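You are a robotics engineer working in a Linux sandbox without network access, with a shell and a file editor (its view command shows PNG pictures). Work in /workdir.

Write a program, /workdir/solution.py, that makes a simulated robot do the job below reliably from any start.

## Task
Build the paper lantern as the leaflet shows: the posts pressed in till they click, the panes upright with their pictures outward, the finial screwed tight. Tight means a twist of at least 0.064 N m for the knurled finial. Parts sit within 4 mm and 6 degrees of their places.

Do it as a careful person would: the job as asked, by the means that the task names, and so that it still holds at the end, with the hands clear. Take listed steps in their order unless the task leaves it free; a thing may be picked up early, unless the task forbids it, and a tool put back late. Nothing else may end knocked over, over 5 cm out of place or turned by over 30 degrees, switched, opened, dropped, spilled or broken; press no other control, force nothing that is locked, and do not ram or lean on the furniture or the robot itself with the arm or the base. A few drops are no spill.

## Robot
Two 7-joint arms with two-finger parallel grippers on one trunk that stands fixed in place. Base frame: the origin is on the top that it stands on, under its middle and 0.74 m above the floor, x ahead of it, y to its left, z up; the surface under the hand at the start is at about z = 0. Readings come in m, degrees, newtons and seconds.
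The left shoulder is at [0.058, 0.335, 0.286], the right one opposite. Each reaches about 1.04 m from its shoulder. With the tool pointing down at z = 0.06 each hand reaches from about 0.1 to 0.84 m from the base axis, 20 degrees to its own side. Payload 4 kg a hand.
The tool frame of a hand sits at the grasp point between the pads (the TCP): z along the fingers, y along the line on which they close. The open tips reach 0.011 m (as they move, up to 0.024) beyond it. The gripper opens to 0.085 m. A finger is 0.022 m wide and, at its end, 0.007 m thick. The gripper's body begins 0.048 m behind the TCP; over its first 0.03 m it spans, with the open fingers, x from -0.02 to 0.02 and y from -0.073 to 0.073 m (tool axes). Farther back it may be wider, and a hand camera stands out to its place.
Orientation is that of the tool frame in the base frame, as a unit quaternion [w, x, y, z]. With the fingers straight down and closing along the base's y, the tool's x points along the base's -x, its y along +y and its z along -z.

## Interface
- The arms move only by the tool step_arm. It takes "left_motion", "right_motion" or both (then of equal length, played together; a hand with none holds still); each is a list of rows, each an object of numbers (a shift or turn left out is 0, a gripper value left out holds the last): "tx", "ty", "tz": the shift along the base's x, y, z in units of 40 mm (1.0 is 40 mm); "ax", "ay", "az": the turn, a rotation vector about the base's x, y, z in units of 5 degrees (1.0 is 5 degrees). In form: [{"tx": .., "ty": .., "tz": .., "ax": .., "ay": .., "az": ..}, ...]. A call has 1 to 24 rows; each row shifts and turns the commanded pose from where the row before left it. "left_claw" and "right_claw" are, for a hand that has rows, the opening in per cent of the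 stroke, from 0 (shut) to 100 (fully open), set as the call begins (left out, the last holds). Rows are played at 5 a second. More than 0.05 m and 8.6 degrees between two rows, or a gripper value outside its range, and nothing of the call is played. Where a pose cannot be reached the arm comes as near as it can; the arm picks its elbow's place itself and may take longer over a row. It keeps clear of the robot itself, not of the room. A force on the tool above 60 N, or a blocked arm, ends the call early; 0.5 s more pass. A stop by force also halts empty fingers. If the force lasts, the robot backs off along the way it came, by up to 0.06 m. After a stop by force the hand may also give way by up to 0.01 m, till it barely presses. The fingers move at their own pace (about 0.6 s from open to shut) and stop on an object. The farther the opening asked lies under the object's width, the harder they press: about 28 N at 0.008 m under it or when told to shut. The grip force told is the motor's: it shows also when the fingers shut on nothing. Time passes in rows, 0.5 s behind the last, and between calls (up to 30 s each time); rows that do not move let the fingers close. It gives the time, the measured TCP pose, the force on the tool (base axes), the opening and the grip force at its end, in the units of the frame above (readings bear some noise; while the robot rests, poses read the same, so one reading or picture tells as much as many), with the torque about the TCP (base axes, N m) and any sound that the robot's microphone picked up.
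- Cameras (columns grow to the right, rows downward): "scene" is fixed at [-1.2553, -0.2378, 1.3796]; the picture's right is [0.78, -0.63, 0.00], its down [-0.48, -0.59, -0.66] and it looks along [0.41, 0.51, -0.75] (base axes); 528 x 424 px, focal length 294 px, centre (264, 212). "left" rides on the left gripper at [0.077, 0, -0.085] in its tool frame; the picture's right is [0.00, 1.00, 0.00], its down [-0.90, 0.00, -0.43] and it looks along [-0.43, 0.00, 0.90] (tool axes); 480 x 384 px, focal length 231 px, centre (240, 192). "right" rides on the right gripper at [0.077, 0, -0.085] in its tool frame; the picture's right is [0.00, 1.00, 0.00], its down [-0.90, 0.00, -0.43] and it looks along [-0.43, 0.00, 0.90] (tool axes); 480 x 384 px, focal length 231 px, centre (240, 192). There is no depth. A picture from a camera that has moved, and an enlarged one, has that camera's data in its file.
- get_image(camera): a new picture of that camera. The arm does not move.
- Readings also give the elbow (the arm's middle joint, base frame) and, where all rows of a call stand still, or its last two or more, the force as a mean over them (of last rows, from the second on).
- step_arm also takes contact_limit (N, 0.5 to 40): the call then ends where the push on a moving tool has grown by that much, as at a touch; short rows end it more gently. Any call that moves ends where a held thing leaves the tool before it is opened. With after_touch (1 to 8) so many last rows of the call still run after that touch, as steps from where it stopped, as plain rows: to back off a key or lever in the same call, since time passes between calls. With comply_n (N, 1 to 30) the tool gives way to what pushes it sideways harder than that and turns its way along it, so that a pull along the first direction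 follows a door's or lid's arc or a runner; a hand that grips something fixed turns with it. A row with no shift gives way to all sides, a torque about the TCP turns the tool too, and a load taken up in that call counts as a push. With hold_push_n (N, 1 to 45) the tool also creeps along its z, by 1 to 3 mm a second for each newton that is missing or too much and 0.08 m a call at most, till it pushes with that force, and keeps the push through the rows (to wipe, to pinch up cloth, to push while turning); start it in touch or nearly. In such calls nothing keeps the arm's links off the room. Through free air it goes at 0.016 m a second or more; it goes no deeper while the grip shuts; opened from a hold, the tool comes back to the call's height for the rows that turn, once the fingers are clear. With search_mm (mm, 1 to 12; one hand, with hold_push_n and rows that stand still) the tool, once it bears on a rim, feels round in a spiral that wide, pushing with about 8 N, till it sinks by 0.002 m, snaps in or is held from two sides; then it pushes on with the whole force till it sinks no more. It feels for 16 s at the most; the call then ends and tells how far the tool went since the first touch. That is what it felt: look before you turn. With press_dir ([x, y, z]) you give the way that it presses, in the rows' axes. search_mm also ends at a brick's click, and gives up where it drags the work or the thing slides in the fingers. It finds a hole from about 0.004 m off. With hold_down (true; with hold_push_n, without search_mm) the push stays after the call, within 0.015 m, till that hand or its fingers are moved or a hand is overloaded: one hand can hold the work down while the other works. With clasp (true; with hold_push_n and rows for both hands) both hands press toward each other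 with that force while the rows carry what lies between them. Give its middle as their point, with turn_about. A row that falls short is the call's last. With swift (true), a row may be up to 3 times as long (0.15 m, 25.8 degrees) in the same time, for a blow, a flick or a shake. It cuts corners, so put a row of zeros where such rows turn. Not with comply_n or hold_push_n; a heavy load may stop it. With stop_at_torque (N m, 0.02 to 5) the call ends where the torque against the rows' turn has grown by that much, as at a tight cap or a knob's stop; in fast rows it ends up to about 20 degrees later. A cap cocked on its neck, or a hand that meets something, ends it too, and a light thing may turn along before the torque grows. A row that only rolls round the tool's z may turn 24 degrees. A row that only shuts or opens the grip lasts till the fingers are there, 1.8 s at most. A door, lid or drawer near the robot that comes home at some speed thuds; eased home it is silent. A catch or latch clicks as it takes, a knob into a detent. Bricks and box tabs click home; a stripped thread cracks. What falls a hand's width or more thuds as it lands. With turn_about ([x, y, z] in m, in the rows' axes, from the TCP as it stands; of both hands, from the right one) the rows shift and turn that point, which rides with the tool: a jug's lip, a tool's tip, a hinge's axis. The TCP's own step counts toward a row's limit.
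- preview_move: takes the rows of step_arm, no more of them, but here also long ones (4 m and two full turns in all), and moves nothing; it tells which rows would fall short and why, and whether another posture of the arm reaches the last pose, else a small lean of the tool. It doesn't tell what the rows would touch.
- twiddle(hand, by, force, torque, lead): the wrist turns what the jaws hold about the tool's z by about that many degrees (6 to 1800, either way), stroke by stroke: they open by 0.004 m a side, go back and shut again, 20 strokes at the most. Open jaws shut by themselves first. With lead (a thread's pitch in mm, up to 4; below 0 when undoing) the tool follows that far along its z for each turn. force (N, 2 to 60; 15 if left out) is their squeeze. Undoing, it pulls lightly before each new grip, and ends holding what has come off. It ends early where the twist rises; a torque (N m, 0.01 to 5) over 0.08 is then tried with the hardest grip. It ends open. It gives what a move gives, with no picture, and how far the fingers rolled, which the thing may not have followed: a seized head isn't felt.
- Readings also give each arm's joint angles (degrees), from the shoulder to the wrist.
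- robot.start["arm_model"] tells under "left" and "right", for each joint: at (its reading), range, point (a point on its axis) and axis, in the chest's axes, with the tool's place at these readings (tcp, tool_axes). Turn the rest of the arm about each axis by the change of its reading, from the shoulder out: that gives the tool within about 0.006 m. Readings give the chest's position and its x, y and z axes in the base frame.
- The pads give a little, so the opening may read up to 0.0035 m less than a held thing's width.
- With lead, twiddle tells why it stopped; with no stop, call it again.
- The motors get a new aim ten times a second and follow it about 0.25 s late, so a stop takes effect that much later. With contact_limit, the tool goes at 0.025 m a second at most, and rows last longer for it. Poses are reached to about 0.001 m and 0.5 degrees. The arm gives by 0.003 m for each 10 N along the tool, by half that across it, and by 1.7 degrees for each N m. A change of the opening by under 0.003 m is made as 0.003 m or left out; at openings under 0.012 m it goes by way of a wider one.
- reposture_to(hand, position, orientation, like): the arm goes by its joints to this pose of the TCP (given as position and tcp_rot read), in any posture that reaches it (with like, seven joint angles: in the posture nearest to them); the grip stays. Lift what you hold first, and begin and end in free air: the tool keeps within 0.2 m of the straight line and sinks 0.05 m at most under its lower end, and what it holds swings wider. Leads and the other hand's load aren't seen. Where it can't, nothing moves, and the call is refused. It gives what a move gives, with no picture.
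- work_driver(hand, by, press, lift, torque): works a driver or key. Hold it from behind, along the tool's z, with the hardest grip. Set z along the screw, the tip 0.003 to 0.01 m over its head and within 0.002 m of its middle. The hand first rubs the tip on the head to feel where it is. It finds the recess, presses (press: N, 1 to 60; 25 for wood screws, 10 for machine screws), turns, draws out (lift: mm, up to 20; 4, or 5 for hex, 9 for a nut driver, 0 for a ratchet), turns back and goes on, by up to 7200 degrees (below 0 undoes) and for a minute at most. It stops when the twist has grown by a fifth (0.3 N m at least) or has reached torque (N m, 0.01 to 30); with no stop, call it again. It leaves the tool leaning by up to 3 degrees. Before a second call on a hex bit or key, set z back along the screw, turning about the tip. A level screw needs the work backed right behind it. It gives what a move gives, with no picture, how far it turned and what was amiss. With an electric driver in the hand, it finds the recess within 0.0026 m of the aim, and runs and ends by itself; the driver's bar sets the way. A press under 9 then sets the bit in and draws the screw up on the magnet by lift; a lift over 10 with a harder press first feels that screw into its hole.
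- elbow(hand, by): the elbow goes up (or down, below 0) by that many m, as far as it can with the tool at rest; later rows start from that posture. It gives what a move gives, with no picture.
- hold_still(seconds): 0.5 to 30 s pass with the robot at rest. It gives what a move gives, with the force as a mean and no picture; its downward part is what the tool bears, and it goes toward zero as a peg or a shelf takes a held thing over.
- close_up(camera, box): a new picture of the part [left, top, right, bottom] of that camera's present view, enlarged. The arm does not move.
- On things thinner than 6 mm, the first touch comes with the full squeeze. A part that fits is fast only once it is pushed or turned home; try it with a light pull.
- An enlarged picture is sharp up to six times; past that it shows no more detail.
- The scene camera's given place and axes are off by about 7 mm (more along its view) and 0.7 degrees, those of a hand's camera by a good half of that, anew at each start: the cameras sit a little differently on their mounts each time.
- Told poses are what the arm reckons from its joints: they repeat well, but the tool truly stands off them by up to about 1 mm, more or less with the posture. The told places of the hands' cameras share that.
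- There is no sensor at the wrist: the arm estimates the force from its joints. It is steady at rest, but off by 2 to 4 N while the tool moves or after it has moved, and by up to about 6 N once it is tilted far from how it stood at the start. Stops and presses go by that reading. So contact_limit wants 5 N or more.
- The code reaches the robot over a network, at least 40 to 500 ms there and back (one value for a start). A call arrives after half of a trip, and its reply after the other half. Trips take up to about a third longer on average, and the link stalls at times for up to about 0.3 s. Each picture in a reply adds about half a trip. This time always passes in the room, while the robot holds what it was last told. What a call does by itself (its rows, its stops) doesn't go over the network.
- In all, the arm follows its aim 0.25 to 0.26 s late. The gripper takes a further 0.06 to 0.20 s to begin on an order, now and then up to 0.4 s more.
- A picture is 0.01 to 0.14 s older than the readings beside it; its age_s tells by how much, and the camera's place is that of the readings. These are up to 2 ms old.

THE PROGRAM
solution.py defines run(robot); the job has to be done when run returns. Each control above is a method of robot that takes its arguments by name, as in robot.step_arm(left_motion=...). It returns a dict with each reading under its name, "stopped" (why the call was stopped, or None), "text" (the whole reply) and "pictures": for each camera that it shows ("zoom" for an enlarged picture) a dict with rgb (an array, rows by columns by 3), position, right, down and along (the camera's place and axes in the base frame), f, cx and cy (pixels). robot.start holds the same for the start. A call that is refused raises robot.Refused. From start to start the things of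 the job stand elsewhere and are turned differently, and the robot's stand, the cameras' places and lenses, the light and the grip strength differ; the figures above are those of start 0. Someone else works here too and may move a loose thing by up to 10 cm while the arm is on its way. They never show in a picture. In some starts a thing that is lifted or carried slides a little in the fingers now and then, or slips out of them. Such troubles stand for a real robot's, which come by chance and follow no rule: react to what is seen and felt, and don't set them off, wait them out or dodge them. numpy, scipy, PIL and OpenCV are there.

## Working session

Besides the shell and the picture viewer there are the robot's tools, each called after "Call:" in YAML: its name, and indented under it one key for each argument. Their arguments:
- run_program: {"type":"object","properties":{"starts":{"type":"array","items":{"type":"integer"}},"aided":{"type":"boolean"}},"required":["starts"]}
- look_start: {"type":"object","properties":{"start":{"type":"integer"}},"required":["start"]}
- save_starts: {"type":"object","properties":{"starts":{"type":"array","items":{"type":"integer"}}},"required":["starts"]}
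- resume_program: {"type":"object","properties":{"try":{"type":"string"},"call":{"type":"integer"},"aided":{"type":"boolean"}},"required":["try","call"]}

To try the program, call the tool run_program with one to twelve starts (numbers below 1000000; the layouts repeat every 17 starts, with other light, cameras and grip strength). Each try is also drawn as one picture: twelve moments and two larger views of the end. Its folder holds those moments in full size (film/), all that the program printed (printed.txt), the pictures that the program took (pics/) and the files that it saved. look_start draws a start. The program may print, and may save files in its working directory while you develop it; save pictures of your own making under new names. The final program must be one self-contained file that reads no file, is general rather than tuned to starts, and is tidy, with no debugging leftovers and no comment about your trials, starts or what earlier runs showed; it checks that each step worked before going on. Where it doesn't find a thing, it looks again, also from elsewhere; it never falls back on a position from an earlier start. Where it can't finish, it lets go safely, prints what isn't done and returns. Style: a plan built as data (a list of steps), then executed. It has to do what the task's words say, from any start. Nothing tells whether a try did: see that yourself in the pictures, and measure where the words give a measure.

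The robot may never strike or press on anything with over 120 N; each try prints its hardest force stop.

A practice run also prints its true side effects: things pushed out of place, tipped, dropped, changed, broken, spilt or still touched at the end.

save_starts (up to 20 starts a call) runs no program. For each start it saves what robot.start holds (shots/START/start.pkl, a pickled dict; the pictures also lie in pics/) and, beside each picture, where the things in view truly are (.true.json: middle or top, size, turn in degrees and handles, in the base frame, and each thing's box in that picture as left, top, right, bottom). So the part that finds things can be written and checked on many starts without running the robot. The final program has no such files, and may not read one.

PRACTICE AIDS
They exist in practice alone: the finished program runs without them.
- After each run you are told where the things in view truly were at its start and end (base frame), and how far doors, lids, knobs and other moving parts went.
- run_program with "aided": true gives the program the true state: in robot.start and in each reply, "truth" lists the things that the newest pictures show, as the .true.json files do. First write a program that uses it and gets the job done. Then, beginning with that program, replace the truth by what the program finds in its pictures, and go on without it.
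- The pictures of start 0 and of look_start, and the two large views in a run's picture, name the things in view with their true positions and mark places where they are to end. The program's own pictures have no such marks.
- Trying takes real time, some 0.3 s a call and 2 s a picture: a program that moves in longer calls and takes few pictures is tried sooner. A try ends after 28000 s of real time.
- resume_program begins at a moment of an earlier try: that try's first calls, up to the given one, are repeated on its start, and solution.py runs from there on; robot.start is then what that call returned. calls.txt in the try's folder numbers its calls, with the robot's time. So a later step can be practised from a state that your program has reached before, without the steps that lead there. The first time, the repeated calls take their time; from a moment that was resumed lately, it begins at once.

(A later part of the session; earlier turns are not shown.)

```bash
cd /workdir && ls && wc -l src/*.py && diff -r src my/src_033 | head -300
```

```text
build.sh
chain.sh
chk.py
cstat.py
dat.py
devtail.py
dv.py
e.py
ed.py
lc.sh
lg.sh
lib0.py
log.txt
mm.py
mont.py
my
o_234.py
o_cal.py
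o_chain.py
o_col.py
o_exp.py
o_f2.py
o_feas.py
o_fig.py
o_fin.py
o_fin2.py
o_flip.py
o_gr.py
o_jump.py
o_lay.py
o_lost.py
o_map.py
o_mc.py
o_meas.py
o_over.py
o_post.py
o_shape.py
o_shape2.py
o_side.py
o_slips.py
o_sur.py
o_tea.py
o_top.py
o_tpl.py
o_up.py
off.py
pics
runs
shots
solution.py
src
start0
t_survey.py
tab.py
tile.py
tr.py
   151 src/00_head.py
   334 src/10_shapes.py
   529 src/20_sight.py
   335 src/30_hand.py
   513 src/40_scene.py
   832 src/50_job.py
  2694 total
diff -r src/30_hand.py my/src_033/30_hand.py
21c21
<         self.parked = fixed("arm", [limb(self.shoulder, self.shoulder + 0.4 * UP, 0.075)])
---
>         self.parked = fixed("arm", [limb(self.shoulder, self.shoulder + 0.4 * UP, 0.05)])
63c63
<         reach, bend, roll, elbow = self.posture(pose)
---
>         reach, bend, roll, _ = self.posture(pose)
65,66c65
<                      (35 - bend * self.crook(pose, elbow)) / 23, (abs(roll) - 115) / 55,
<                      (0.24 - self.swing(pose)) / 0.1)
---
>                      (35 - bend) / 23, (abs(roll) - 115) / 55, (0.24 - self.swing(pose)) / 0.1)
70,75d68
<     def crook(self, pose, elbow):
<         """How much a wrist's bend counts: fully downward, partly sideways and not at all upward."""
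<         x, y, z = unit(apply(pose, [0, 0, -self.length]) - elbow)
<         down, aside = unit(np.array([[x * z, y * z, z * z - 1], [-y, x, 0]]) @ pose[:3, 2])
<         return math.hypot(max(down, 0.0), 0.7 * aside)
< 
233,243d225
< 
<     def sweep(self, way, opening=None):
<         """Moves a long way in stages, and lifts the elbow whenever it sinks toward the table."""
<         poses = self.route(way)
<         for first in range(0, len(poses), 2):
<             self.move(*poses[first:first + 2], opening=opening)
<             height, top = self.reading("elbow")[2], self.posture(self.pose)[3][2]
<             if height < min(0.52, top - 0.04):
<                 with contextlib.suppress(Trouble):
<                     self.rig.call("elbow", hand=self.name, by=float(top - height))
<                 self.resync()
diff -r src/40_scene.py my/src_033/40_scene.py
143,144c143,144
<             hand.sweep(way, opening)
<         return bool(way) and (not onward or hand.can_follow(onward))
---
>             hand.move(*way, opening=opening)
>         return bool(way)
174c174
<                 hand.sweep(way)
---
>                 hand.move(*way)
```

```bash
cd /workdir && cat src/00_head.py src/30_hand.py
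```

```text
"""Builds the paper lantern: posts, tea light, panes, roof and finial.

The hand cameras find every part by its colour and outline and measure it again in the
fingers. The job is a list of steps; each step is checked before the next one begins.
Lengths are in metres, angles in degrees, poses are 4 x 4 matrices in the base frame.
"""
import collections
import contextlib
import dataclasses
import functools
import heapq
import itertools
import math

import cv2
import numpy as np
from scipy.ndimage import gaussian_filter, map_coordinates
from scipy.spatial import ConvexHull
from scipy.spatial.transform import Rotation
from scipy.special import expit

MM = 0.001
UP = np.array([0.0, 0.0, 1.0])
WORK_CENTRE, WORK_RADIUS = np.array([0.3, 0.0, 0.0]), 0.58
STROKE = 0.085
STILL = {"tx": 0.0}


class Trouble(Exception):
    """An action did not turn out as it should."""


class NoGrasp(Trouble):
    """No hand can take a part from where it is to where it should go."""


# ---------------------------------------------------------------- poses

def shift(x=0.0, y=0.0, z=0.0):
    pose = np.eye(4)
    pose[:3, 3] = x, y, z
    return pose


def turn(x=0.0, y=0.0, z=0.0):
    """A turn by a rotation vector in degrees."""
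    pose = np.eye(4)
    pose[:3, :3] = cv2.Rodrigues(np.radians([x, y, z]))[0]
    return pose


def inverse(pose):
    back = np.eye(4)
    back[:3, :3] = pose[:3, :3].T
    back[:3, 3] = -pose[:3, :3].T @ pose[:3, 3]
    return back


def apply(pose, points):
    return np.asarray(points, float) @ pose[:3, :3].T + pose[:3, 3]


def unit(vector):
    return vector / np.maximum(np.linalg.norm(vector, axis=-1, keepdims=True), 1e-12)


def wrap(angle, period=360.0):
    return (angle + period / 2) % period - period / 2


def azimuth(vector):
    return math.degrees(math.atan2(vector[1], vector[0]))


def angle_between(a, b):
    return math.degrees(math.acos(np.clip(unit(a) @ unit(b), -1.0, 1.0)))


def difference(start, end):
    """The shift and the turn (base axes) that lead from one pose to another."""
    spin = Rotation.from_matrix(end[:3, :3] @ start[:3, :3].T).as_rotvec(degrees=True)
    return end[:3, 3] - start[:3, 3], spin


def moved(pose, offset=(0, 0, 0), spin=(0, 0, 0)):
    """The pose shifted along, and turned in place about, the base axes."""
    result = turn(*spin) @ pose
    result[:3, 3] = pose[:3, 3] + offset
    return result


def raised(pose, height):
    return moved(pose, height * UP)


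def at_height(pose, z):
    return raised(pose, z - pose[2, 3])


def gap(a, b):
    """Distance and angle between two poses."""
    offset, spin = difference(a, b)
    return np.linalg.norm(offset), np.linalg.norm(spin)


def pointing_down(heading, lean=0.0):
    """Tool axes with the camera looking toward heading; lean turns its view downward."""
    return turn(z=heading) @ turn(y=180.0 + lean)


def plumb(pose):
    """A tool pose turned in place to point straight down."""
    return shift(*pose[:3, 3]) @ pointing_down(azimuth(pose[:3, 1]) - 90)


class Frame:
    """A pose that may ride on another frame."""

    def __init__(self, pose=None, carrier=None):
        self.pose, self.carrier = pose, carrier

    @property
    def world(self):
        return self.pose if self.carrier is None else self.carrier.world @ self.pose

    def attach(self, carrier):
        """Changes the carrier and stays in place."""
        self.pose = self.world if carrier is None else inverse(carrier.world) @ self.world
        self.carrier = carrier


def best_outcome(frames, starts, trial):
    """Runs a trial from several poses of the first frame; keeps and gives the best outcome."""
    def put(poses):
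        for frame, pose in zip(frames, poses):
            frame.pose = pose

    before, outcomes = [frame.pose for frame in frames[1:]], []
    for start in starts:
        put([start, *before])
        outcomes.append((trial(), [frame.pose for frame in frames]))
    outcome, poses = max(outcomes, key=lambda pair: pair[0])
    put(poses)
    return outcome


def slid(pose):
    """A pose, and those a little up and down its own axis."""
    return [pose @ shift(z=slide * MM) for slide in (0, -12, 12)]


# ---------------------------------------------------------------- arms

class Hand(Frame):
    """One arm with its gripper and camera; its frame is the tool's."""

    def __init__(self, rig, name):
        super().__init__()
        self.rig, self.name = rig, name
        self.side = 1.0 if name == "left" else -1.0
        start = rig.reply
        model = start["arm_model"][name]
        chest = shift(*start["chest position"])
        chest[:3, :3] = np.transpose(start["chest axes"])
        foot, self.shoulder, _, elbow, _, wrist, _ = apply(chest, model["point"])
        self.upper_arm = np.linalg.norm(elbow - self.shoulder)
        self.forearm = np.linalg.norm(wrist - elbow)
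        self.length = np.linalg.norm(apply(chest, model["tcp"]) - wrist)
        self.swivel_sense = np.sign(model["axis"][0][2])
        self.roll_sense = np.sign(np.dot(model["axis"][6], model["tool_axes"][2]))
        self.column = fixed("column", [stack([(0, 48), (335, 48)], sides=16)], shift(*foot[:2]))
        self.parked = fixed("arm", [limb(self.shoulder, self.shoulder + 0.4 * UP, 0.075)])
        self.read_pose()
        self.resync()
        self.mount = inverse(self.pose) @ told_camera(start["pictures"][name])
        self.lens = Frame(np.eye(4))
        self.table_tint = self.held = None
        self.missed = []

    def reading(self, key):
        return self.rig.reply[f"{self.name}_{key}"]

    def read_pose(self):
        w, x, y, z = self.reading("tcp_rot")
        self.pose = shift(*self.reading("position"))
        self.pose[:3, :3] = Rotation.from_quat([x, y, z, w]).as_matrix()

    @property
    def opening(self):
        return float(np.clip(self.reading("grip_width"), 0.0, STROKE))

    @property
    def camera(self):
        """The camera's pose in the tool frame, as calibrated."""
        return self.mount @ self.lens.pose

    def posture(self, pose):
        """Reach, wrist bend, last joint's angle and elbow for a tool pose, elbow up."""
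        wrist = apply(pose, [0, 0, -self.length])
        reach = np.linalg.norm(wrist - self.shoulder)
        line = unit(wrist - self.shoulder)
        along = (self.upper_arm ** 2 - self.forearm ** 2 + reach ** 2) / (2 * reach)
        out = math.sqrt(max(self.upper_arm ** 2 - along ** 2, 1e-4))
        elbow = self.shoulder + along * line + out * unit(UP - line[2] * line)
        forearm = unit(wrist - elbow) @ pose[:3, :3]
        roll = -self.roll_sense * azimuth(forearm)
        return reach, angle_between(forearm, UP), roll, elbow

    def strain(self, pose):
        """0 for a comfortable tool pose; over 1 where the joints do not allow it.

        It grows each time that the arm falls short of a pose like this one.
        """
        reach, bend, roll, elbow = self.posture(pose)
        strain = max(0.0, (0.32 - reach) / 0.064, (reach - 0.64) / 0.078, (bend - 90) / 24,
                     (35 - bend * self.crook(pose, elbow)) / 23, (abs(roll) - 115) / 55,
                     (0.24 - self.swing(pose)) / 0.1)
        gaps = [gap(pose, goal) for goal in self.missed]
        return strain + 0.25 * sum(distance < 0.08 and angle < 10 for distance, angle in gaps)

    def crook(self, pose, elbow):
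        """How much a wrist's bend counts: fully downward, partly sideways and not at all upward."""
        x, y, z = unit(apply(pose, [0, 0, -self.length]) - elbow)
        down, aside = unit(np.array([[x * z, y * z, z * z - 1], [-y, x, 0]]) @ pose[:3, 2])
        return math.hypot(max(down, 0.0), 0.7 * aside)

    def swing(self, pose):
        """The wrist's distance from the shoulder's upright axis; less where it is behind it."""
        ahead, aside = (apply(pose, [0, 0, -self.length]) - self.shoulder)[:2]
        return math.hypot(max(ahead, 0.0), aside)

    @property
    def flipped(self):
        """Whether the wrist has swung over to its other side."""
        return self.reading("joint angles")[5] < 0

    @property
    def twisted(self):
        """Whether the arm has wound itself far out of its upright plane."""
        joints = self.reading("joint angles")
        return abs(joints[2]) > 60 or abs(joints[4]) > 100 or self.flipped

    def untwist(self, goal):
        """Goes by the joints to a pose high in the air, with the arm in its upright plane."""
        _, bend, roll, elbow = self.posture(goal)
        wrist = apply(goal, [0, 0, -self.length])
        upper_arm = elbow - self.shoulder
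        like = [self.swivel_sense * azimuth(wrist - self.shoulder), angle_between(upper_arm, UP),
                0.0, angle_between(upper_arm, wrist - elbow), 0.0, bend, roll]
        x, y, z, w = Rotation.from_matrix(goal[:3, :3]).as_quat().tolist()
        for _ in range(6):
            with contextlib.suppress(Trouble):
                self.rig.call("reposture_to", hand=self.name, position=goal[:3, 3].tolist(),
                              orientation=[w, x, y, z], like=[float(angle) for angle in like])
                self.resync()
                return
        raise Trouble(f"the {self.name} arm finds no way to unwind")

    def body(self):
        """The arm and the gripper where they are now."""
        elbow = np.array(self.reading("elbow"))
        wrist, flange = apply(self.pose, [[0, 0, -self.length], [0, 0, -0.2]])
        arm = [limb(self.shoulder, elbow, 0.05), limb(elbow, wrist, 0.048),
               limb(wrist, flange, 0.046)]
        return [fixed("arm", arm), fixed("gripper", gripper(self.opening), self.pose)]

    def resync(self):
        """Takes the measured pose as the commanded one, after the robot has changed that."""
        self.aim, self.samples = self.pose, 0

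    def settle(self):
        """Refines the idea of the commanded pose from a reading in free air."""
        offset, spin = difference(self.aim, self.pose)
        if np.linalg.norm(offset) > 2.2 * MM or np.linalg.norm(spin) > 1.0:
            self.samples = 0
        self.samples += 1
        gain = max(1.0 / self.samples, 0.2)
        self.aim = moved(self.aim, gain * offset, gain * spin)

    def route(self, goals):
        """Poses along straight legs, each turning the way that the last joint allows."""
        start, roll, poses = self.aim, self.reading("joint angles")[6], []
        for goal in goals:
            offset, _ = difference(start, goal)
            yaw = wrap(azimuth(goal[:3, 1]) - azimuth(start[:3, 1]))
            _, rest = difference(start, moved(goal, spin=(0, 0, -yaw)))
            ways = []
            for swing in (yaw, yaw - math.copysign(360.0, yaw)):
                count = math.ceil(max(np.linalg.norm(offset) / 0.3, 1e-3,
                                      (abs(swing) + np.linalg.norm(rest)) / 45.0))
                leg = [moved(moved(start, offset * k / count, rest * k / count),
                             spin=(0, 0, swing * k / count)) for k in range(1, count + 1)]
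                rolls = np.unwrap([roll] + [self.posture(p)[2] for p in [start] + leg], period=360)
                ways.append((max(abs(rolls[-1]), 178.0), abs(swing), rolls[-1], leg))
            _, _, roll, leg = min(ways, key=lambda way: way[:2])
            poses += leg
            start = goal
        return poses

    def course(self, start, goals):
        """Closely spaced poses on the route from a start through the goals."""
        poses, dense = self.route([start] + goals)[len(self.route([start])) - 1:], [start]
        for a, b in zip(poses, poses[1:]):
            offset, spin = difference(a, b)
            count = math.ceil(max(np.linalg.norm(offset) / 0.03, np.linalg.norm(spin) / 15, 1))
            dense += [moved(a, offset * k / count, spin * k / count) for k in range(1, count + 1)]
        return dense

    def detours(self, start, goal):
        """Lists of poses to go by: none, farther out from the shoulder, or pointing down."""
        poses = self.course(start, [goal])
        halfway = poses[len(poses) // 2]
        outward = unit((halfway[:3, 3] - self.shoulder) * [1, 1, 0] + [0.03, 0, 0])
        near, far = moved(halfway, 0.1 * outward), moved(halfway, 0.2 * outward)
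        if max(start[2, 2], goal[2, 2]) < -0.95:
            return [[], [near], [far]]
        first, last = plumb(start), plumb(goal)
        return [[], [near], [first, last], [first, plumb(near), last], [far]]

    def easiest_way(self, start, goal):
        """The poses to a goal by the first detour that does not strain the arm."""
        def strain(way):
            return max(0.95, *map(self.strain, self.course(start, way)))

        return min((via + [goal] for via in self.detours(start, goal)), key=strain)

    def rows(self, poses, step=None):
        """Rows that lead from the commanded pose through the poses."""
        rows = []
        for start, end in zip([self.aim] + poses, poses):
            offset, spin = difference(start, end)
            count = 1
            if step:
                count = math.ceil(max(np.linalg.norm(offset) / step, 1e-3,
                                      np.linalg.norm(spin) / min(8.4, 600 * step)))
            values = [*(offset / 0.04 / count), *(spin / 5.0 / count)]
            rows += [dict(zip(("tx", "ty", "tz", "ax", "ay", "az"), map(float, values)))] * count
        return rows

    def can_follow(self, goals):
        """Asks the robot whether the arm gets through the poses from where it is."""
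        try:
            rows = self.rows(self.route(goals))
            text = self.rig.robot.preview_move(**{f"{self.name}_motion": rows})["text"]
        except self.rig.robot.Refused:
            return False
        return "fall short" not in text

    def play(self, rows, opening=None, **options):
        """Plays rows, in as many calls as they need, until one is stopped."""
        if opening is not None:
            options[f"{self.name}_claw"] = float(np.clip(100.0 * opening / STROKE, 0.0, 100.0))
        for first in range(0, len(rows), 24):
            options[f"{self.name}_motion"] = rows[first:first + 24]
            reply = self.rig.call("step_arm", **options)
            if reply["stopped"]:
                self.resync()
                break
        if self.held and not self.holds(self.held.grasp):
            self.resync()
            raise Trouble(f"the {self.held.name} has left the fingers")
        return reply

    def holds(self, grasp):
        least = max(grasp.width - grasp.play, 1 * MM)
        return least < self.opening < grasp.width + 3 * MM and self.reading("grasp_force") > 2.5

    def move(self, *goals, step=0.048, opening=None):
        """Moves through free air."""
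        for way in (goals, goals[-1:]):
            stopped = self.play(self.rows(self.route(way), step) + [STILL], opening)["stopped"]
            distance, angle = gap(goals[-1], self.pose)
            if not stopped and distance < 5 * MM and angle < 3:
                self.aim = goals[-1]
                self.settle()
                return
            self.resync()
            self.rig.bumps += bool(stopped)
            if stopped:
                raise Trouble(f"the {self.name} hand was {stopped}")
            if distance > 0.03 or angle > 10:
                break
        self.fall_short(goals[-1])

    def sweep(self, way, opening=None):
        """Moves a long way in stages, and lifts the elbow whenever it sinks toward the table."""
        poses = self.route(way)
        for first in range(0, len(poses), 2):
            self.move(*poses[first:first + 2], opening=opening)
            height, top = self.reading("elbow")[2], self.posture(self.pose)[3][2]
            if height < min(0.52, top - 0.04):
                with contextlib.suppress(Trouble):
                    self.rig.call("elbow", hand=self.name, by=float(top - height))
                self.resync()

    def fall_short(self, goal):
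        self.resync()
        self.missed.append(goal)
        raise Trouble(f"the {self.name} hand does not get to where it should")

    def home_in(self, goal, point, tolerance):
        """Corrects the tool's place until a point of the tool frame is where the goal puts it."""
        for _ in range(4):
            miss = apply(goal, point) - apply(self.pose, point)
            if np.linalg.norm(miss * [1, 1, 0.5]) < tolerance:
                break
            if np.linalg.norm(miss) > 0.01:
                self.fall_short(goal)
            self.play(self.rows([moved(self.aim, 0.8 * miss)]) + [STILL])
        self.aim, self.samples = goal, 0

    def feel(self, *goals, step=3 * MM, force=6.0):
        """Moves slowly until the last goal or a touch; tells whether it touched."""
        touched = bool(self.play(self.rows(list(goals), step), contact_limit=force)["stopped"])
        if not touched:
            self.aim = goals[-1]
        return touched

    def press(self, force, rows=(STILL,) * 4, **options):
        """Pushes straight down with a force, in newtons, for as long as the rows last."""
        self.play(list(rows), hold_push_n=force, press_dir=[0.0, 0.0, -1.0], **options)
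        self.resync()

    def set_opening(self, opening):
        self.play([STILL] * 4, opening)

    def look(self, points=None, margin=1.15):
        """A picture: the whole one, or the enlarged part that holds the points."""
        box = None if points is None else self.frame_box(points, margin)
        if box is None:
            picture = self.rig.robot.get_image(camera=self.name)["pictures"][self.name]
        else:
            picture = self.rig.robot.close_up(camera=self.name, box=box)["pictures"]["zoom"]
        self.pose = told_camera(picture) @ inverse(self.mount)
        view = View(picture, self.lens, self.rig.body(), self.table_tint)
        self.table_tint = view.table_tint
        return view

    def frame_box(self, points, margin):
        """The part of the picture that holds the points; None where that is all of it."""
        whole = self.rig.robot.start["pictures"][self.name]
        size = np.array(whole["rgb"].shape[1::-1], float)
        local = apply(inverse(self.pose @ self.camera), points)
        flat = local[:, :2] / np.maximum(local[:, 2:], 0.02)
        pixels = flat * whole["f"] + [whole["cx"], whole["cy"]]
        low, high = np.clip(pixels.min(0), 0, size), np.clip(pixels.max(0), 0, size)
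        width = 10 * math.ceil(max(margin * ((high - low) / size).max(), 1 / 6) * size[0] / 10)
        if width >= size[0]:
            return None
        extent = size * width / size[0]
        corner = np.round(np.clip((low + high - extent) / 2, 0, size - extent))
        return [round(v) for v in (*corner, *(corner + extent))]

    def viewpoint(self, target, distance, heading, lean):
        """The tool pose from which the camera sees the target in its middle."""
        axes = pointing_down(heading, lean)
        return shift(*(target - apply(axes @ self.camera, [0, 0, distance]))) @ axes


class Rig:
    """The robot with its latest readings."""

    def __init__(self, robot):
        self.robot, self.reply = robot, robot.start
        self.hands = [Hand(self, "left"), Hand(self, "right")]
        self.stand = [make_mast()] + [hand.column for hand in self.hands]
        self.clicks = self.bumps = 0

    def call(self, tool, **arguments):
        try:
            self.reply = getattr(self.robot, tool)(**arguments)
        except self.robot.Refused as refusal:
            raise Trouble(f"{tool} was refused: {refusal}") from refusal
        for hand in self.hands:
            hand.read_pose()
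        heard = " ".join(line for line in self.reply["text"].splitlines() if "heard" in line)
        self.clicks += "snap" in heard or "click" in heard
        return self.reply

    def other(self, hand):
        return self.hands[hand is self.hands[0]]

    def body(self):
        return self.stand + [thing for hand in self.hands for thing in hand.body()]
```

```bash
cd /workdir && cat src/40_scene.py
```

```text
# ---------------------------------------------------------------- the workplace

GOOD_FIT, CLEAR_FIT = 0.5, 0.7
VIEW_SPREAD = (0.4, 0.4, 0.4, 0.04, 0.04, 0.04)
LIFTS = np.array([0.0, 0.04, 0.08, 0.13, 0.19, 0.26, 0.34])


class Terrain:
    """The bare table, and heights to keep above: over clutter on it and over all beyond it."""

    CELL, CLUTTER, BEYOND = 0.01, 0.065, 0.3
    middle, radius = WORK_CENTRE, math.inf

    def __init__(self):
        ticks = np.arange(-0.95, 0.95, self.CELL)
        self.grid = np.dstack(np.meshgrid(ticks, ticks, [0.0])) + WORK_CENTRE
        self.bare = np.zeros(self.grid.shape[:2], bool)
        self.clutter, self.beyond = self.bare.copy(), self.bare.copy()
        self.height = np.zeros(self.bare.shape)

    def spread(self, cells):
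        """Each cell's distance from the nearest of some cells."""
        return cv2.distanceTransform(np.uint8(~cells), cv2.DIST_L2, 3).clip(0, 1e3) * self.CELL

    def chart(self, views, things):
        """Reads the bare table, its edge and the clutter on it from wide views."""
        sights = [evidence([view], [view.depth_map(things)], "table", self.grid) for view in views]
        table, seen = np.max(sights, axis=0)
        self.bare = table > 0.5
        roomy = np.uint8(self.spread(~self.bare) > 0.02)
        _, labels, stats, _ = cv2.connectedComponentsWithStats(roomy)
        large = np.isin(labels, 1 + np.flatnonzero(stats[1:, cv2.CC_STAT_AREA] > 100))
        outline = cv2.convexHull(cv2.findNonZero(np.uint8(self.spread(large) <= 0.03)))
        self.beyond = cv2.fillConvexPoly(np.zeros(large.shape, np.uint8), outline, 1) == 0
        self.clutter = (seen > 0) & ~self.bare & ~self.beyond
        self.discount(things)

    def discount(self, things):
        """Takes known things out of the clutter, and with them whatever is too small to count."""
        for thing in things:
            self.clutter &= thing.distance(self.grid + 0.012 * UP) > 0.03
        self.clutter &= self.spread(self.spread(~self.clutter) > 0.03) < 0.05
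        heaps = self.CLUTTER * np.clip(1.5 - self.spread(self.clutter) / 0.02, 0, 1)
        walls = np.minimum(6 * self.spread(~self.beyond), self.BEYOND)
        self.height = np.maximum(heaps, walls)

    def match(self, thing):
        """The pose in which a large thing covers most clutter; None where it covers little."""
        count = math.ceil(thing.radius / self.CELL) + 3
        patch = np.dstack(np.meshgrid(*[np.arange(-count, count + 1) * self.CELL] * 2, [1 * MM]))
        best = 0.6, None
        for yaw in range(0, int(thing.period), 3):
            outside = thing.solids[0].distance(apply(turn(z=-yaw), patch))
            inner, ring = np.float32(outside < 0), np.float32((outside > 0) & (outside < 0.03))
            kernel = inner / inner.sum() - 0.3 * ring / ring.sum()
            score = cv2.filter2D(np.float32(self.clutter), -1, kernel)
            peak = np.unravel_index(score.argmax(), score.shape)
            if score[peak] > best[0]:
                best = score[peak], shift(*self.grid[peak]) @ turn(z=yaw)
        return best[1]

    def cells(self, points):
        index = np.rint((points - self.grid[0, 0]) / self.CELL).astype(int)
        index = index.clip(0, len(self.grid) - 1)
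        return index[..., 1], index[..., 0]

    def distance(self, points):
        return points[:, 2] - self.height[self.cells(points)]

    def spare(self):
        """How far each cell is from anything but bare table."""
        return self.spread(~self.bare | (self.height > 0))


class Workplace:
    """What is known of the things on the table, and the ways to look at and get about them."""

    def __init__(self, robot):
        self.rig = Rig(robot)
        self.base, self.leaflet = make_base(), make_leaflet()
        self.post_rack, self.pane_rack = make_post_rack(), make_pane_rack()
        self.posts = [make_post() for _ in SOCKETS]
        self.panes = {picture: Pane(picture, paint) for picture, paint in PANE_PAINTS.items()}
        self.tea_light, self.roof, self.finial = make_tea_light(), make_roof(), make_finial()
        self.parts = [*self.posts, self.tea_light, *self.panes.values(), self.roof, self.finial]
        self.terrain = Terrain()

    def known(self, *but):
        """The things whose places are known, but for some and what they carry."""
        things = [self.base, self.leaflet, self.post_rack, self.pane_rack, *self.parts]
        return [t for t in things if t.pose is not None and t not in but and t.carrier not in but]

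    def load(self, carrier):
        return [part for part in self.parts if part.pose is not None and part.carrier is carrier]

    # ------------------------------------------------------------ getting about

    def obstacles(self, hand):
        return self.known(hand) + self.rig.stand + self.rig.other(hand).body()

    def passable(self, hand, start, goals, opening):
        """Whether hand and load keep well off all things on the way through the goals."""
        things = self.known(hand) + [self.terrain]
        robot = self.rig.stand + self.rig.other(hand).body()
        ends = start, goals[-1]
        least_swing = min(0.14, *(hand.swing(pose) - MM for pose in ends))
        least_room = max(-4 * MM, min(0, *(clearance(p, opening, robot)[0] - MM for p in ends)))
        for pose in hand.course(start, goals):
            if (hand.swing(pose) < least_swing or clearance(pose, opening, things)[0] < 0.02
                    or clearance(pose, opening, robot)[0] < least_room):
                return False
            if hand.held:
                dots = apply(pose @ hand.held.pose, hand.held.solids[0].dots(0.012))
                if room(dots, things).min() < 0.02 or room(dots, robot).min() < 0.005:
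                    return False
        return True

    def way_to(self, hand, goal, opening, onward=()):
        """Poses that lead up, across and down to a goal, as low and straight as is safe."""
        start = hand.aim
        for via in hand.detours(start, goal):
            refusals = 0
            for z in min(start[2, 3], goal[2, 3]) + LIFTS:
                first, *across = [at_height(p, max(z, p[2, 3])) for p in [start, *via, goal]]
                up = [first] if z > start[2, 3] + MM else []
                down = [goal] if z > goal[2, 3] + MM else []
                way = up + across + down
                if refusals < 2 and self.passable(hand, first, across, max(hand.opening, opening)):
                    if hand.can_follow(way + list(onward)):
                        return way
                    refusals += 1
        return []

    def travel(self, hand, goal, opening=None, onward=()):
        """Moves to a goal, if there is a safe way to it and the arm could go onward from there."""
        if hand.flipped and not hand.held:
            self.park(hand)
        way = self.way_to(hand, goal, opening or 0.0, onward)
        if not way and hand.twisted:
            self.park(hand)
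            way = self.way_to(hand, goal, opening or 0.0, onward)
        if way:
            hand.sweep(way, opening)
        return bool(way) and (not onward or hand.can_follow(onward))

    def must_travel(self, hand, goal):
        if not self.travel(hand, goal):
            self.park(self.rig.other(hand))
            self.park(hand)
            if not self.travel(hand, goal):
                raise NoGrasp(f"there is no free way for the {hand.name} hand")

    def rise(self, hand, height, step=0.015):
        """Lifts a hand straight up; slantwise or turning where the arm cannot do that."""
        slants = [(0, 0), *itertools.product((10, 25, 50), range(0, 360, 45))]
        ways = [apply(turn(z=heading), [math.tan(math.radians(slant)), 0, 1])
                for slant, heading in slants]
        goals = [moved(hand.aim, height * way) for way in ways]
        if not hand.held:
            goals += [plumb(goals[0]) @ turn(z=roll) for roll in (0, 45, -45, 90, -90)]
        hand.move(next((goal for goal in goals if hand.can_follow([goal])), goals[0]), step=step)

    def perch(self, hand, forward, sideways, lean=2.0):
        """A pose high over the table, with the camera looking toward the other arm."""
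        return shift(forward, hand.side * sideways, 0.42) @ pointing_down(-90 * hand.side, lean)

    def park(self, hand):
        """Takes a hand out of the way, and its arm into an easy posture."""
        lantern = 0.0 if self.base.pose is None else hand.side * self.base.pose[1, 3]
        goal = self.perch(hand, 0.37, max(0.57, lantern + 0.47))
        if gap(hand.pose, goal)[0] > 0.02:
            way = self.way_to(hand, goal, 0.0)
            if way:
                hand.sweep(way)
            else:
                self.rise(hand, max(0.36 - hand.aim[2, 3], 0.0), 0.04)
                hand.untwist(goal)
        if hand.twisted:
            hand.untwist(goal)

    # ------------------------------------------------------------ looking

    def vantages(self, hand, points, distances, leans, ignored=()):
        """Poses from which a free hand sees the points, as (worth, heading, pose)."""
        target = (points.min(0) + points.max(0)) / 2
        obstacles = self.obstacles(hand)
        found = []
        for heading, distance, lean in itertools.product(range(0, 360, 20), distances, leans):
            pose = hand.viewpoint(target, distance, heading, lean)
            strain = hand.strain(pose)
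            if strain < 0.85 and clearance(pose, STROKE, obstacles + [self.terrain])[0] > 0.025:
                eye = apply(pose, hand.camera[:3, 3])
                entries = [t.entry(eye, points - eye) for t in obstacles if t not in ignored]
                seen = np.mean(np.min(entries, axis=0) > 0.98)
                found.append((seen - 0.3 * strain - 0.6 * distance / distances[0], heading, pose))
        return found

    def tour(self, hand, things, distances, leans, earlier=(), along=np.zeros(3)):
        """Views of some things, one for each distance, from new headings or along a line."""
        points = np.vstack([thing.extent for thing in things])
        self.park(self.rig.other(hand))
        views, headings = [], [azimuth(view.camera[:3, 2]) for view in earlier]
        for distance in distances:
            def worth(vantage):
                apart = min([abs(wrap(vantage[1] - h)) for h in headings] + [100])
                facing = abs((vantage[2] @ hand.camera)[:3, 2] @ along)
                return vantage[0] + apart / 100 + 2 * facing - gap(hand.pose, vantage[2])[1] / 700

            ranges = distance * np.array([1, 1.35, 1.8])
            vantages = self.vantages(hand, points, ranges, leans, things)
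            for _, heading, pose in sorted(vantages, key=worth, reverse=True)[:4]:
                if self.travel(hand, pose, STROKE):
                    views.append(hand.look(points, 1.2 + 0.03 / np.ptp(points, axis=0).max()))
                    headings.append(heading)
                    break
        return views

    def free_hands(self):
        return [hand for hand in self.rig.hands if not hand.held]

    def hands_by_distance(self, point):
        return sorted(self.rig.hands, key=lambda hand: np.linalg.norm(hand.pose[:3, 3] - point))

    def nearest_hand(self, point):
        """The free hand that works most easily over a point."""
        def unease(hand):
            return abs(np.linalg.norm((point - hand.shoulder)[:2]) - 0.36)
        return min(self.free_hands(), key=unease)

    def survey(self, forward=0.3):
        """Wide views of the whole work area from the free hands."""
        views = []
        for hand in sorted(self.rig.hands, key=lambda hand: -hand.side * hand.pose[1, 3]):
            self.park(hand)
        for hand in self.free_hands():
            for sideways, lean in ((0.52, 2.0), (0.12, 12.0)):
                if self.travel(hand, self.perch(hand, forward, sideways, lean), STROKE):
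                    views.append(hand.look())
            self.park(hand)
        return views

    def spot(self, thing, views, centre, radius, rests, ruled_out=()):
        """Puts a thing where its colours are best seen; tells whether they are seen at all."""
        others = self.known(thing) + list(ruled_out)
        pose, score = max((search(views, thing, rest, centre, radius, others) for rest in rests),
                          key=lambda found: found[1])
        if score > 0.08:
            thing.pose, thing.carrier, thing.askew = pose, None, False
        return score > 0.08

    def looseness(self, thing):
        """How far a thing at rest may be from where it is thought to be."""
        if thing.carrier is self.pane_rack:
            return 1.2, 1.5, 0.3, 0.3, 1.2, 1
        if thing.carrier is self.post_rack:
            return 1.5, 1.5, 0.3, 0.5, 0.5, 2.5
        if thing.holder:
            return 4, 1, 4, 2, 4, 2
        if thing.askew:
            return 2.5, 2.5, 2.5, 3, 3, 3
        yaw = 0 if thing.round and thing.upright else min(12.0, 0.25 / thing.radius)
        return 4.5, 4.5, 0.3, 0, 0, yaw

    def refine(self, thing, views, spread, reach):
        """Fits a thing to the views; gives the share of its outline that is really there."""
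        unknowns = [Unknown(thing, spread, shift(*apply(thing.pose, thing.centre)))]
        unknowns += [Unknown(view, VIEW_SPREAD) for view in views[1:]]
        return fit(views, [thing], unknowns, self.known(thing) + self.load(thing), reach)[thing]

    def open_ground(self, points):
        """Which points lie on the table, and not under the leaflet."""
        on_table = ~self.terrain.beyond[self.terrain.cells(points)]
        return on_table & (self.leaflet.distance(points + MM * UP) > 0)

    def track_down(self, part, views, centre, radius, ruled_out=()):
        """Gives a part the pose, in any attitude, that suits the views best; tells how well."""
        others = self.known(part) + list(ruled_out)
        stray = Stray(views, part, centre, radius, others, self.open_ground)

        def trial():
            support = self.refine(part, views, self.looseness(part), 14 * MM)
            score = stray.score(part.pose)
            return support + score, support * (score > 0.08)

        poses = stray.poses(8)
        if not poses:
            return 0.0
        part.carrier, part.askew = None, True
        best_outcome([part, *views], poses, trial)
        return best_outcome([part, *views], slid(part.pose), trial)[1]

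    def settle(self, part, views):
        """Gives a part the pose, at rest on the table, that suits best; tells how well."""
        centre = part.middle
        poses = [part.pose for rest in part.rests if self.spot(part, views, centre, 0.03, [rest])]
        if not poses:
            return 0.0
        return best_outcome([part, *views], poses,
                            lambda: self.refine(part, views, self.looseness(part), 14 * MM))

    def inspect(self, thing):
        """Looks closely where a thing seems to be; gives the views if it is there."""
        centre, distance = thing.middle, 0.19 + 1.2 * thing.radius
        hand = self.nearest_hand(centre)
        views = self.tour(hand, [thing, *self.load(thing)], (distance,) * 2, (-12, 5))
        if not views:
            return []
        if thing not in self.parts:
            support = self.refine(thing, views, self.looseness(thing), 14 * MM)
        else:
            support = 0.0 if thing.passing else self.settle(thing, views)
            if support < CLEAR_FIT:
                resting = support, thing.pose, False
                views += self.tour(hand, [thing], (distance,), (-25, -12), views)
                support = self.track_down(thing, views, centre, thing.radius + 0.04)
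                fallen = support - 0.05, thing.pose, True
                support, thing.pose, thing.askew = max(resting, fallen, key=lambda found: found[0])
        if support <= GOOD_FIT:
            return []
        self.terrain.discount([thing])
        if thing.round:
            # Its x axis is made to point down, as in its resting poses.
            thing.pose = thing.pose @ turn(z=azimuth(-thing.pose[2, :3]))
        if isinstance(thing, Pane):
            thing.doubtful = True
            self.read_picture(thing, views)
        return views

    def sightings(self, last):
        """Views to search in, with the range: first around the last known place, then all over."""
        def around(point, views):
            area = fixed("area", [block(150, 150, (0, 40))], shift(*point[:2]))
            return views + self.tour(self.nearest_hand(point), [area], (0.4, 0.4), (0, 12), views)

        views = []
        for _ in range(2) if last is not None else ():
            views = around(last, views)
            yield views, last, 0.22
        yield self.survey(), WORK_CENTRE, WORK_RADIUS
        likeliest = 0.0 if last is None else last[1]
        for aside in sorted((-0.45, -0.15, 0.15, 0.45), key=lambda y: abs(y - likeliest)):
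            point = WORK_CENTRE + [0, aside, 0]
            yield around(point, []), point, 0.26

    def locate(self, thing):
        """Finds a thing that is not where it was thought to be; gives close views of it."""
        believed = thing.pose
        last = thing.last_seen if believed is None else thing.middle
        for views, centre, radius in self.sightings(last):
            ruled_out = []

            def sighted():
                if thing in self.parts and radius < WORK_RADIUS:
                    return self.track_down(thing, views, centre, radius, ruled_out) > 0.4
                return self.spot(thing, views, centre, radius, thing.rests, ruled_out)

            while len(ruled_out) < 2 and views and sighted():
                close = self.inspect(thing)
                if close:
                    return close
                ruled_out.append(fixed("mistake", thing.solids, thing.pose))
            thing.pose = believed
        raise Trouble(f"the {thing.name} is nowhere to be seen")

    def take_stock(self):
        """Finds all things roughly, in wide views."""
        views = self.survey()
        self.terrain.chart(views, [])
        self.leaflet.pose = self.terrain.match(self.leaflet)
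        if self.leaflet.pose is None:
            raise Trouble("the leaflet is not to be seen")
        fit(views, [self.leaflet], [Unknown(self.leaflet, (6, 12, 0, 0, 0, 2))], (), 0.03, 4 * MM)

        def sighted(thing, attitudes=1):
            return self.spot(thing, views, WORK_CENTRE, WORK_RADIUS, thing.rests[:attitudes])

        sighted(self.base)
        sighted(self.roof)
        for parts, rack, slots in reversed(self.racks()):
            if sighted(rack):
                for part, slot in zip(parts, slots):
                    part.pose, part.carrier = slot, rack
        sighted(self.tea_light)
        sighted(self.finial, attitudes=2)
        self.terrain.chart(views, self.known())

    def free_spots(self, part):
        """Points on the bare table, well away from all things: a few in easy reach of each arm."""
        spare = self.terrain.spare()
        points, spare = self.terrain.grid[spare > 0.035], spare[spare > 0.035]
        for thing in self.known(part) + self.rig.stand:
            margin = 0.03 if thing is self.base else 0.0
            spare = np.minimum(spare, thing.distance(points + 0.012 * UP) - margin)
        spots = []
        for hand in self.rig.hands:
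            ahead, aside, _ = (points - hand.shoulder).T
            price = (((np.hypot(ahead, aside) - 0.4) / 0.15) ** 2 + np.arctan2(aside, ahead) ** 4
                     + np.linalg.norm(points - self.base.middle, axis=1) / 0.4
                     - np.minimum(spare, 0.09) / 0.03)
            price[spare < 0.035] = math.inf
            for _ in range(4):
                for spot in spots:
                    price[np.linalg.norm(points - spot, axis=1) < 0.07] = math.inf
                if price.min(initial=math.inf) < 2:
                    spots.append(points[price.argmin()])
        return spots

    def racks(self):
        return [(self.posts, self.post_rack, POST_SLOTS),
                (list(self.panes.values()), self.pane_rack, PANE_SLOTS)]

    def base_in(self, view, rough):
        """The base's pose as one view alone shows it; None where it shows it badly."""
        base, others = self.base, self.known(self.base)
        base.pose, _ = search([view], base, np.eye(4), rough[:3, 3], 0.03, others)
        fit([view], [base], [Unknown(base, (5, 5, 5, 0, 0, 3))], others, 16 * MM)
        mark = base.marks[0].dots(4 * MM) * [1, 0.8, 1]
        mark[:, 0] = 0.5 * (mark[:, 0] + mark[:, 0].mean())
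        poses = [base.pose @ turn(z=angle) for angle in SQUARE]
        whiteness = [coverage(view, apply(pose, mark), "white", ())[0] for pose in poses]
        base.pose = poses[int(np.argmax(whiteness))]
        support = fit([view], [base], [Unknown(base, (2, 2, 2, 0.3, 0.3, 1))], others)[base]
        found, base.pose = base.pose, rough
        return found if max(whiteness) > 0.3 and support > 0.6 else None

    def calibrate(self, name):
        """Learns how a hand's camera sits on its mount, from views of the base all round."""
        hand, base = next(hand for hand in self.rig.hands if hand.name == name), self.base
        hand.lens.pose = np.eye(4)
        if base.pose is None:
            self.locate(base)
        views = self.tour(hand, [base], (0.24, 0.34, 0.24, 0.3), (0, 12))
        found = [(view, self.base_in(view, base.pose)) for view in views]
        found = [(view, pose) for view, pose in found if pose is not None]
        if len(found) < 3 or not self.reconcile(hand, *zip(*found)):
            hand.lens.pose = np.eye(4)
            self.locate(base)
            raise Trouble("the views of the base do not agree")

    def reconcile(self, hand, views, poses):
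        """Fits the base and the camera's seat to all views at once; tells whether they agree."""
        base, lens = self.base, hand.lens
        terms = [np.hstack([np.eye(3, 2), -view.camera[:3, :3]]) for view in views]
        terms = np.vstack(terms + [0.1 * np.eye(5)[2:]])
        places = np.concatenate([pose[:3, 3] for pose in poses] + [np.zeros(3)])
        solution = np.linalg.lstsq(terms, places, rcond=None)[0]
        base.pose = shift(*solution[:2]) @ turn(z=azimuth(poses[0][:3, 0]))
        lens.pose = shift(*solution[2:])
        wobbles = [Unknown(view, VIEW_SPREAD, roam=4) for view in views]
        unknowns = [Unknown(base, (3, 3, 0, 0, 0, 1), roam=0),
                    Unknown(lens, (2, 2, 3, 0.5, 0.5, 0.5), roam=0), *wobbles]
        support = fit(views, [base], unknowns, self.known(base), 8 * MM, 1.2 * MM)[base]
        return support > 0.65 and all(gap(w.frame.pose, w.start)[0] < 2 * MM for w in wobbles)

    def read_rack(self, parts, rack, slots):
        """Finds which of the parts stands in which slot of their rack, and which way round."""
        views = (rack.pose is not None and self.inspect(rack)) or self.locate(rack)
        flat = rack is self.pane_rack
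        dummies = [fixed("slot", parts[0].solids, rack.pose @ slot) for slot in slots]
        if flat:
            hand = self.nearest_hand(rack.middle)
            views += self.tour(hand, dummies, (0.36,), (-25, -10), along=rack.pose[:3, 0])
        free = list(dummies)
        lost = [part for part in parts if part.pose is None]
        for part in self.load(rack) + lost:
            shares = [face_shares(dummy, part.paint, views, dummies) for dummy in free]
            shares = [np.average(share, weights=np.abs(weight) + 1e-6) for share, weight in shares]
            if max(shares, default=0.0) > 0.2:
                slot = free.pop(int(np.argmax(shares)))
                part.pose, part.carrier = inverse(rack.pose) @ slot.pose, rack
            elif part.carrier is rack:
                part.forget()
        standing = self.load(rack)
        spread = (0.6, 1.5, 0.3, 0.3, 3, 0.7) if flat else (0.7, 0.7, 0.3, 0.7, 0.7, 2)
        unknowns = [Unknown(part, spread) for part in standing]
        support = fit(views, standing, unknowns, self.known(), 8 * MM)
        for pane in standing if flat else ():
            self.read_picture(pane, views)
            pane.doubtful = False
        for part in standing:
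            if part in lost and part.last_seen is not None and support[part] < GOOD_FIT:
                part.pose = part.carrier = None

    def strip(self, pane, pose, height, paint, views):
        """The share of a paint in a level strip on the picture side of a pane at some pose."""
        grid = itertools.product([-1.2], range(-28, 29, 7), range(height - 3, height + 4, 3))
        points = apply(pose, np.array(list(grid)) * MM)
        facing = [view for view in views if unit(pane.middle - view.eye) @ pose[:3, 0] > 0.3]
        sights = [coverage(view, points, paint, self.known(pane)) for view in facing]
        return np.mean([share for share, visible in sights if visible > 0.5] or [0.0])

    def read_picture(self, pane, views):
        """Turns a pane's pose so that its picture and the snow under it are where they show."""
        def snow(pose):
            white, coloured = (self.strip(pane, pose, 7, p, views) for p in ("paper", pane.paint))
            return white - coloured

        figure, weight = face_shares(pane, None, views, self.known())
        plain_back = (1 - np.minimum(figure / 0.14, 2)) @ weight / (np.abs(weight).sum() + 0.05)
        snows = np.array([snow(pane.world @ symmetry) for symmetry in pane.symmetries])
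        scores = snows + [plain_back * flip[0, 0] + 0.1 * flip[2, 2] for flip in pane.symmetries]
        scores[0] += 0.25
        pane.pose = pane.pose @ pane.symmetries[np.argmax(scores)]
        pane.doubtful = pane.doubtful and snows[np.argmax(scores)] < 0.3

    def shows_top(self, pane, views):
        """Whether a pane's colour is seen to end at its top, from either side."""
        def ends(pose):
            under, over = (self.strip(pane, pose, z, pane.paint, views) for z in (96, 111))
            return under - over > 0.3

        return ends(pane.world) or ends(pane.world @ turn(z=180))
```

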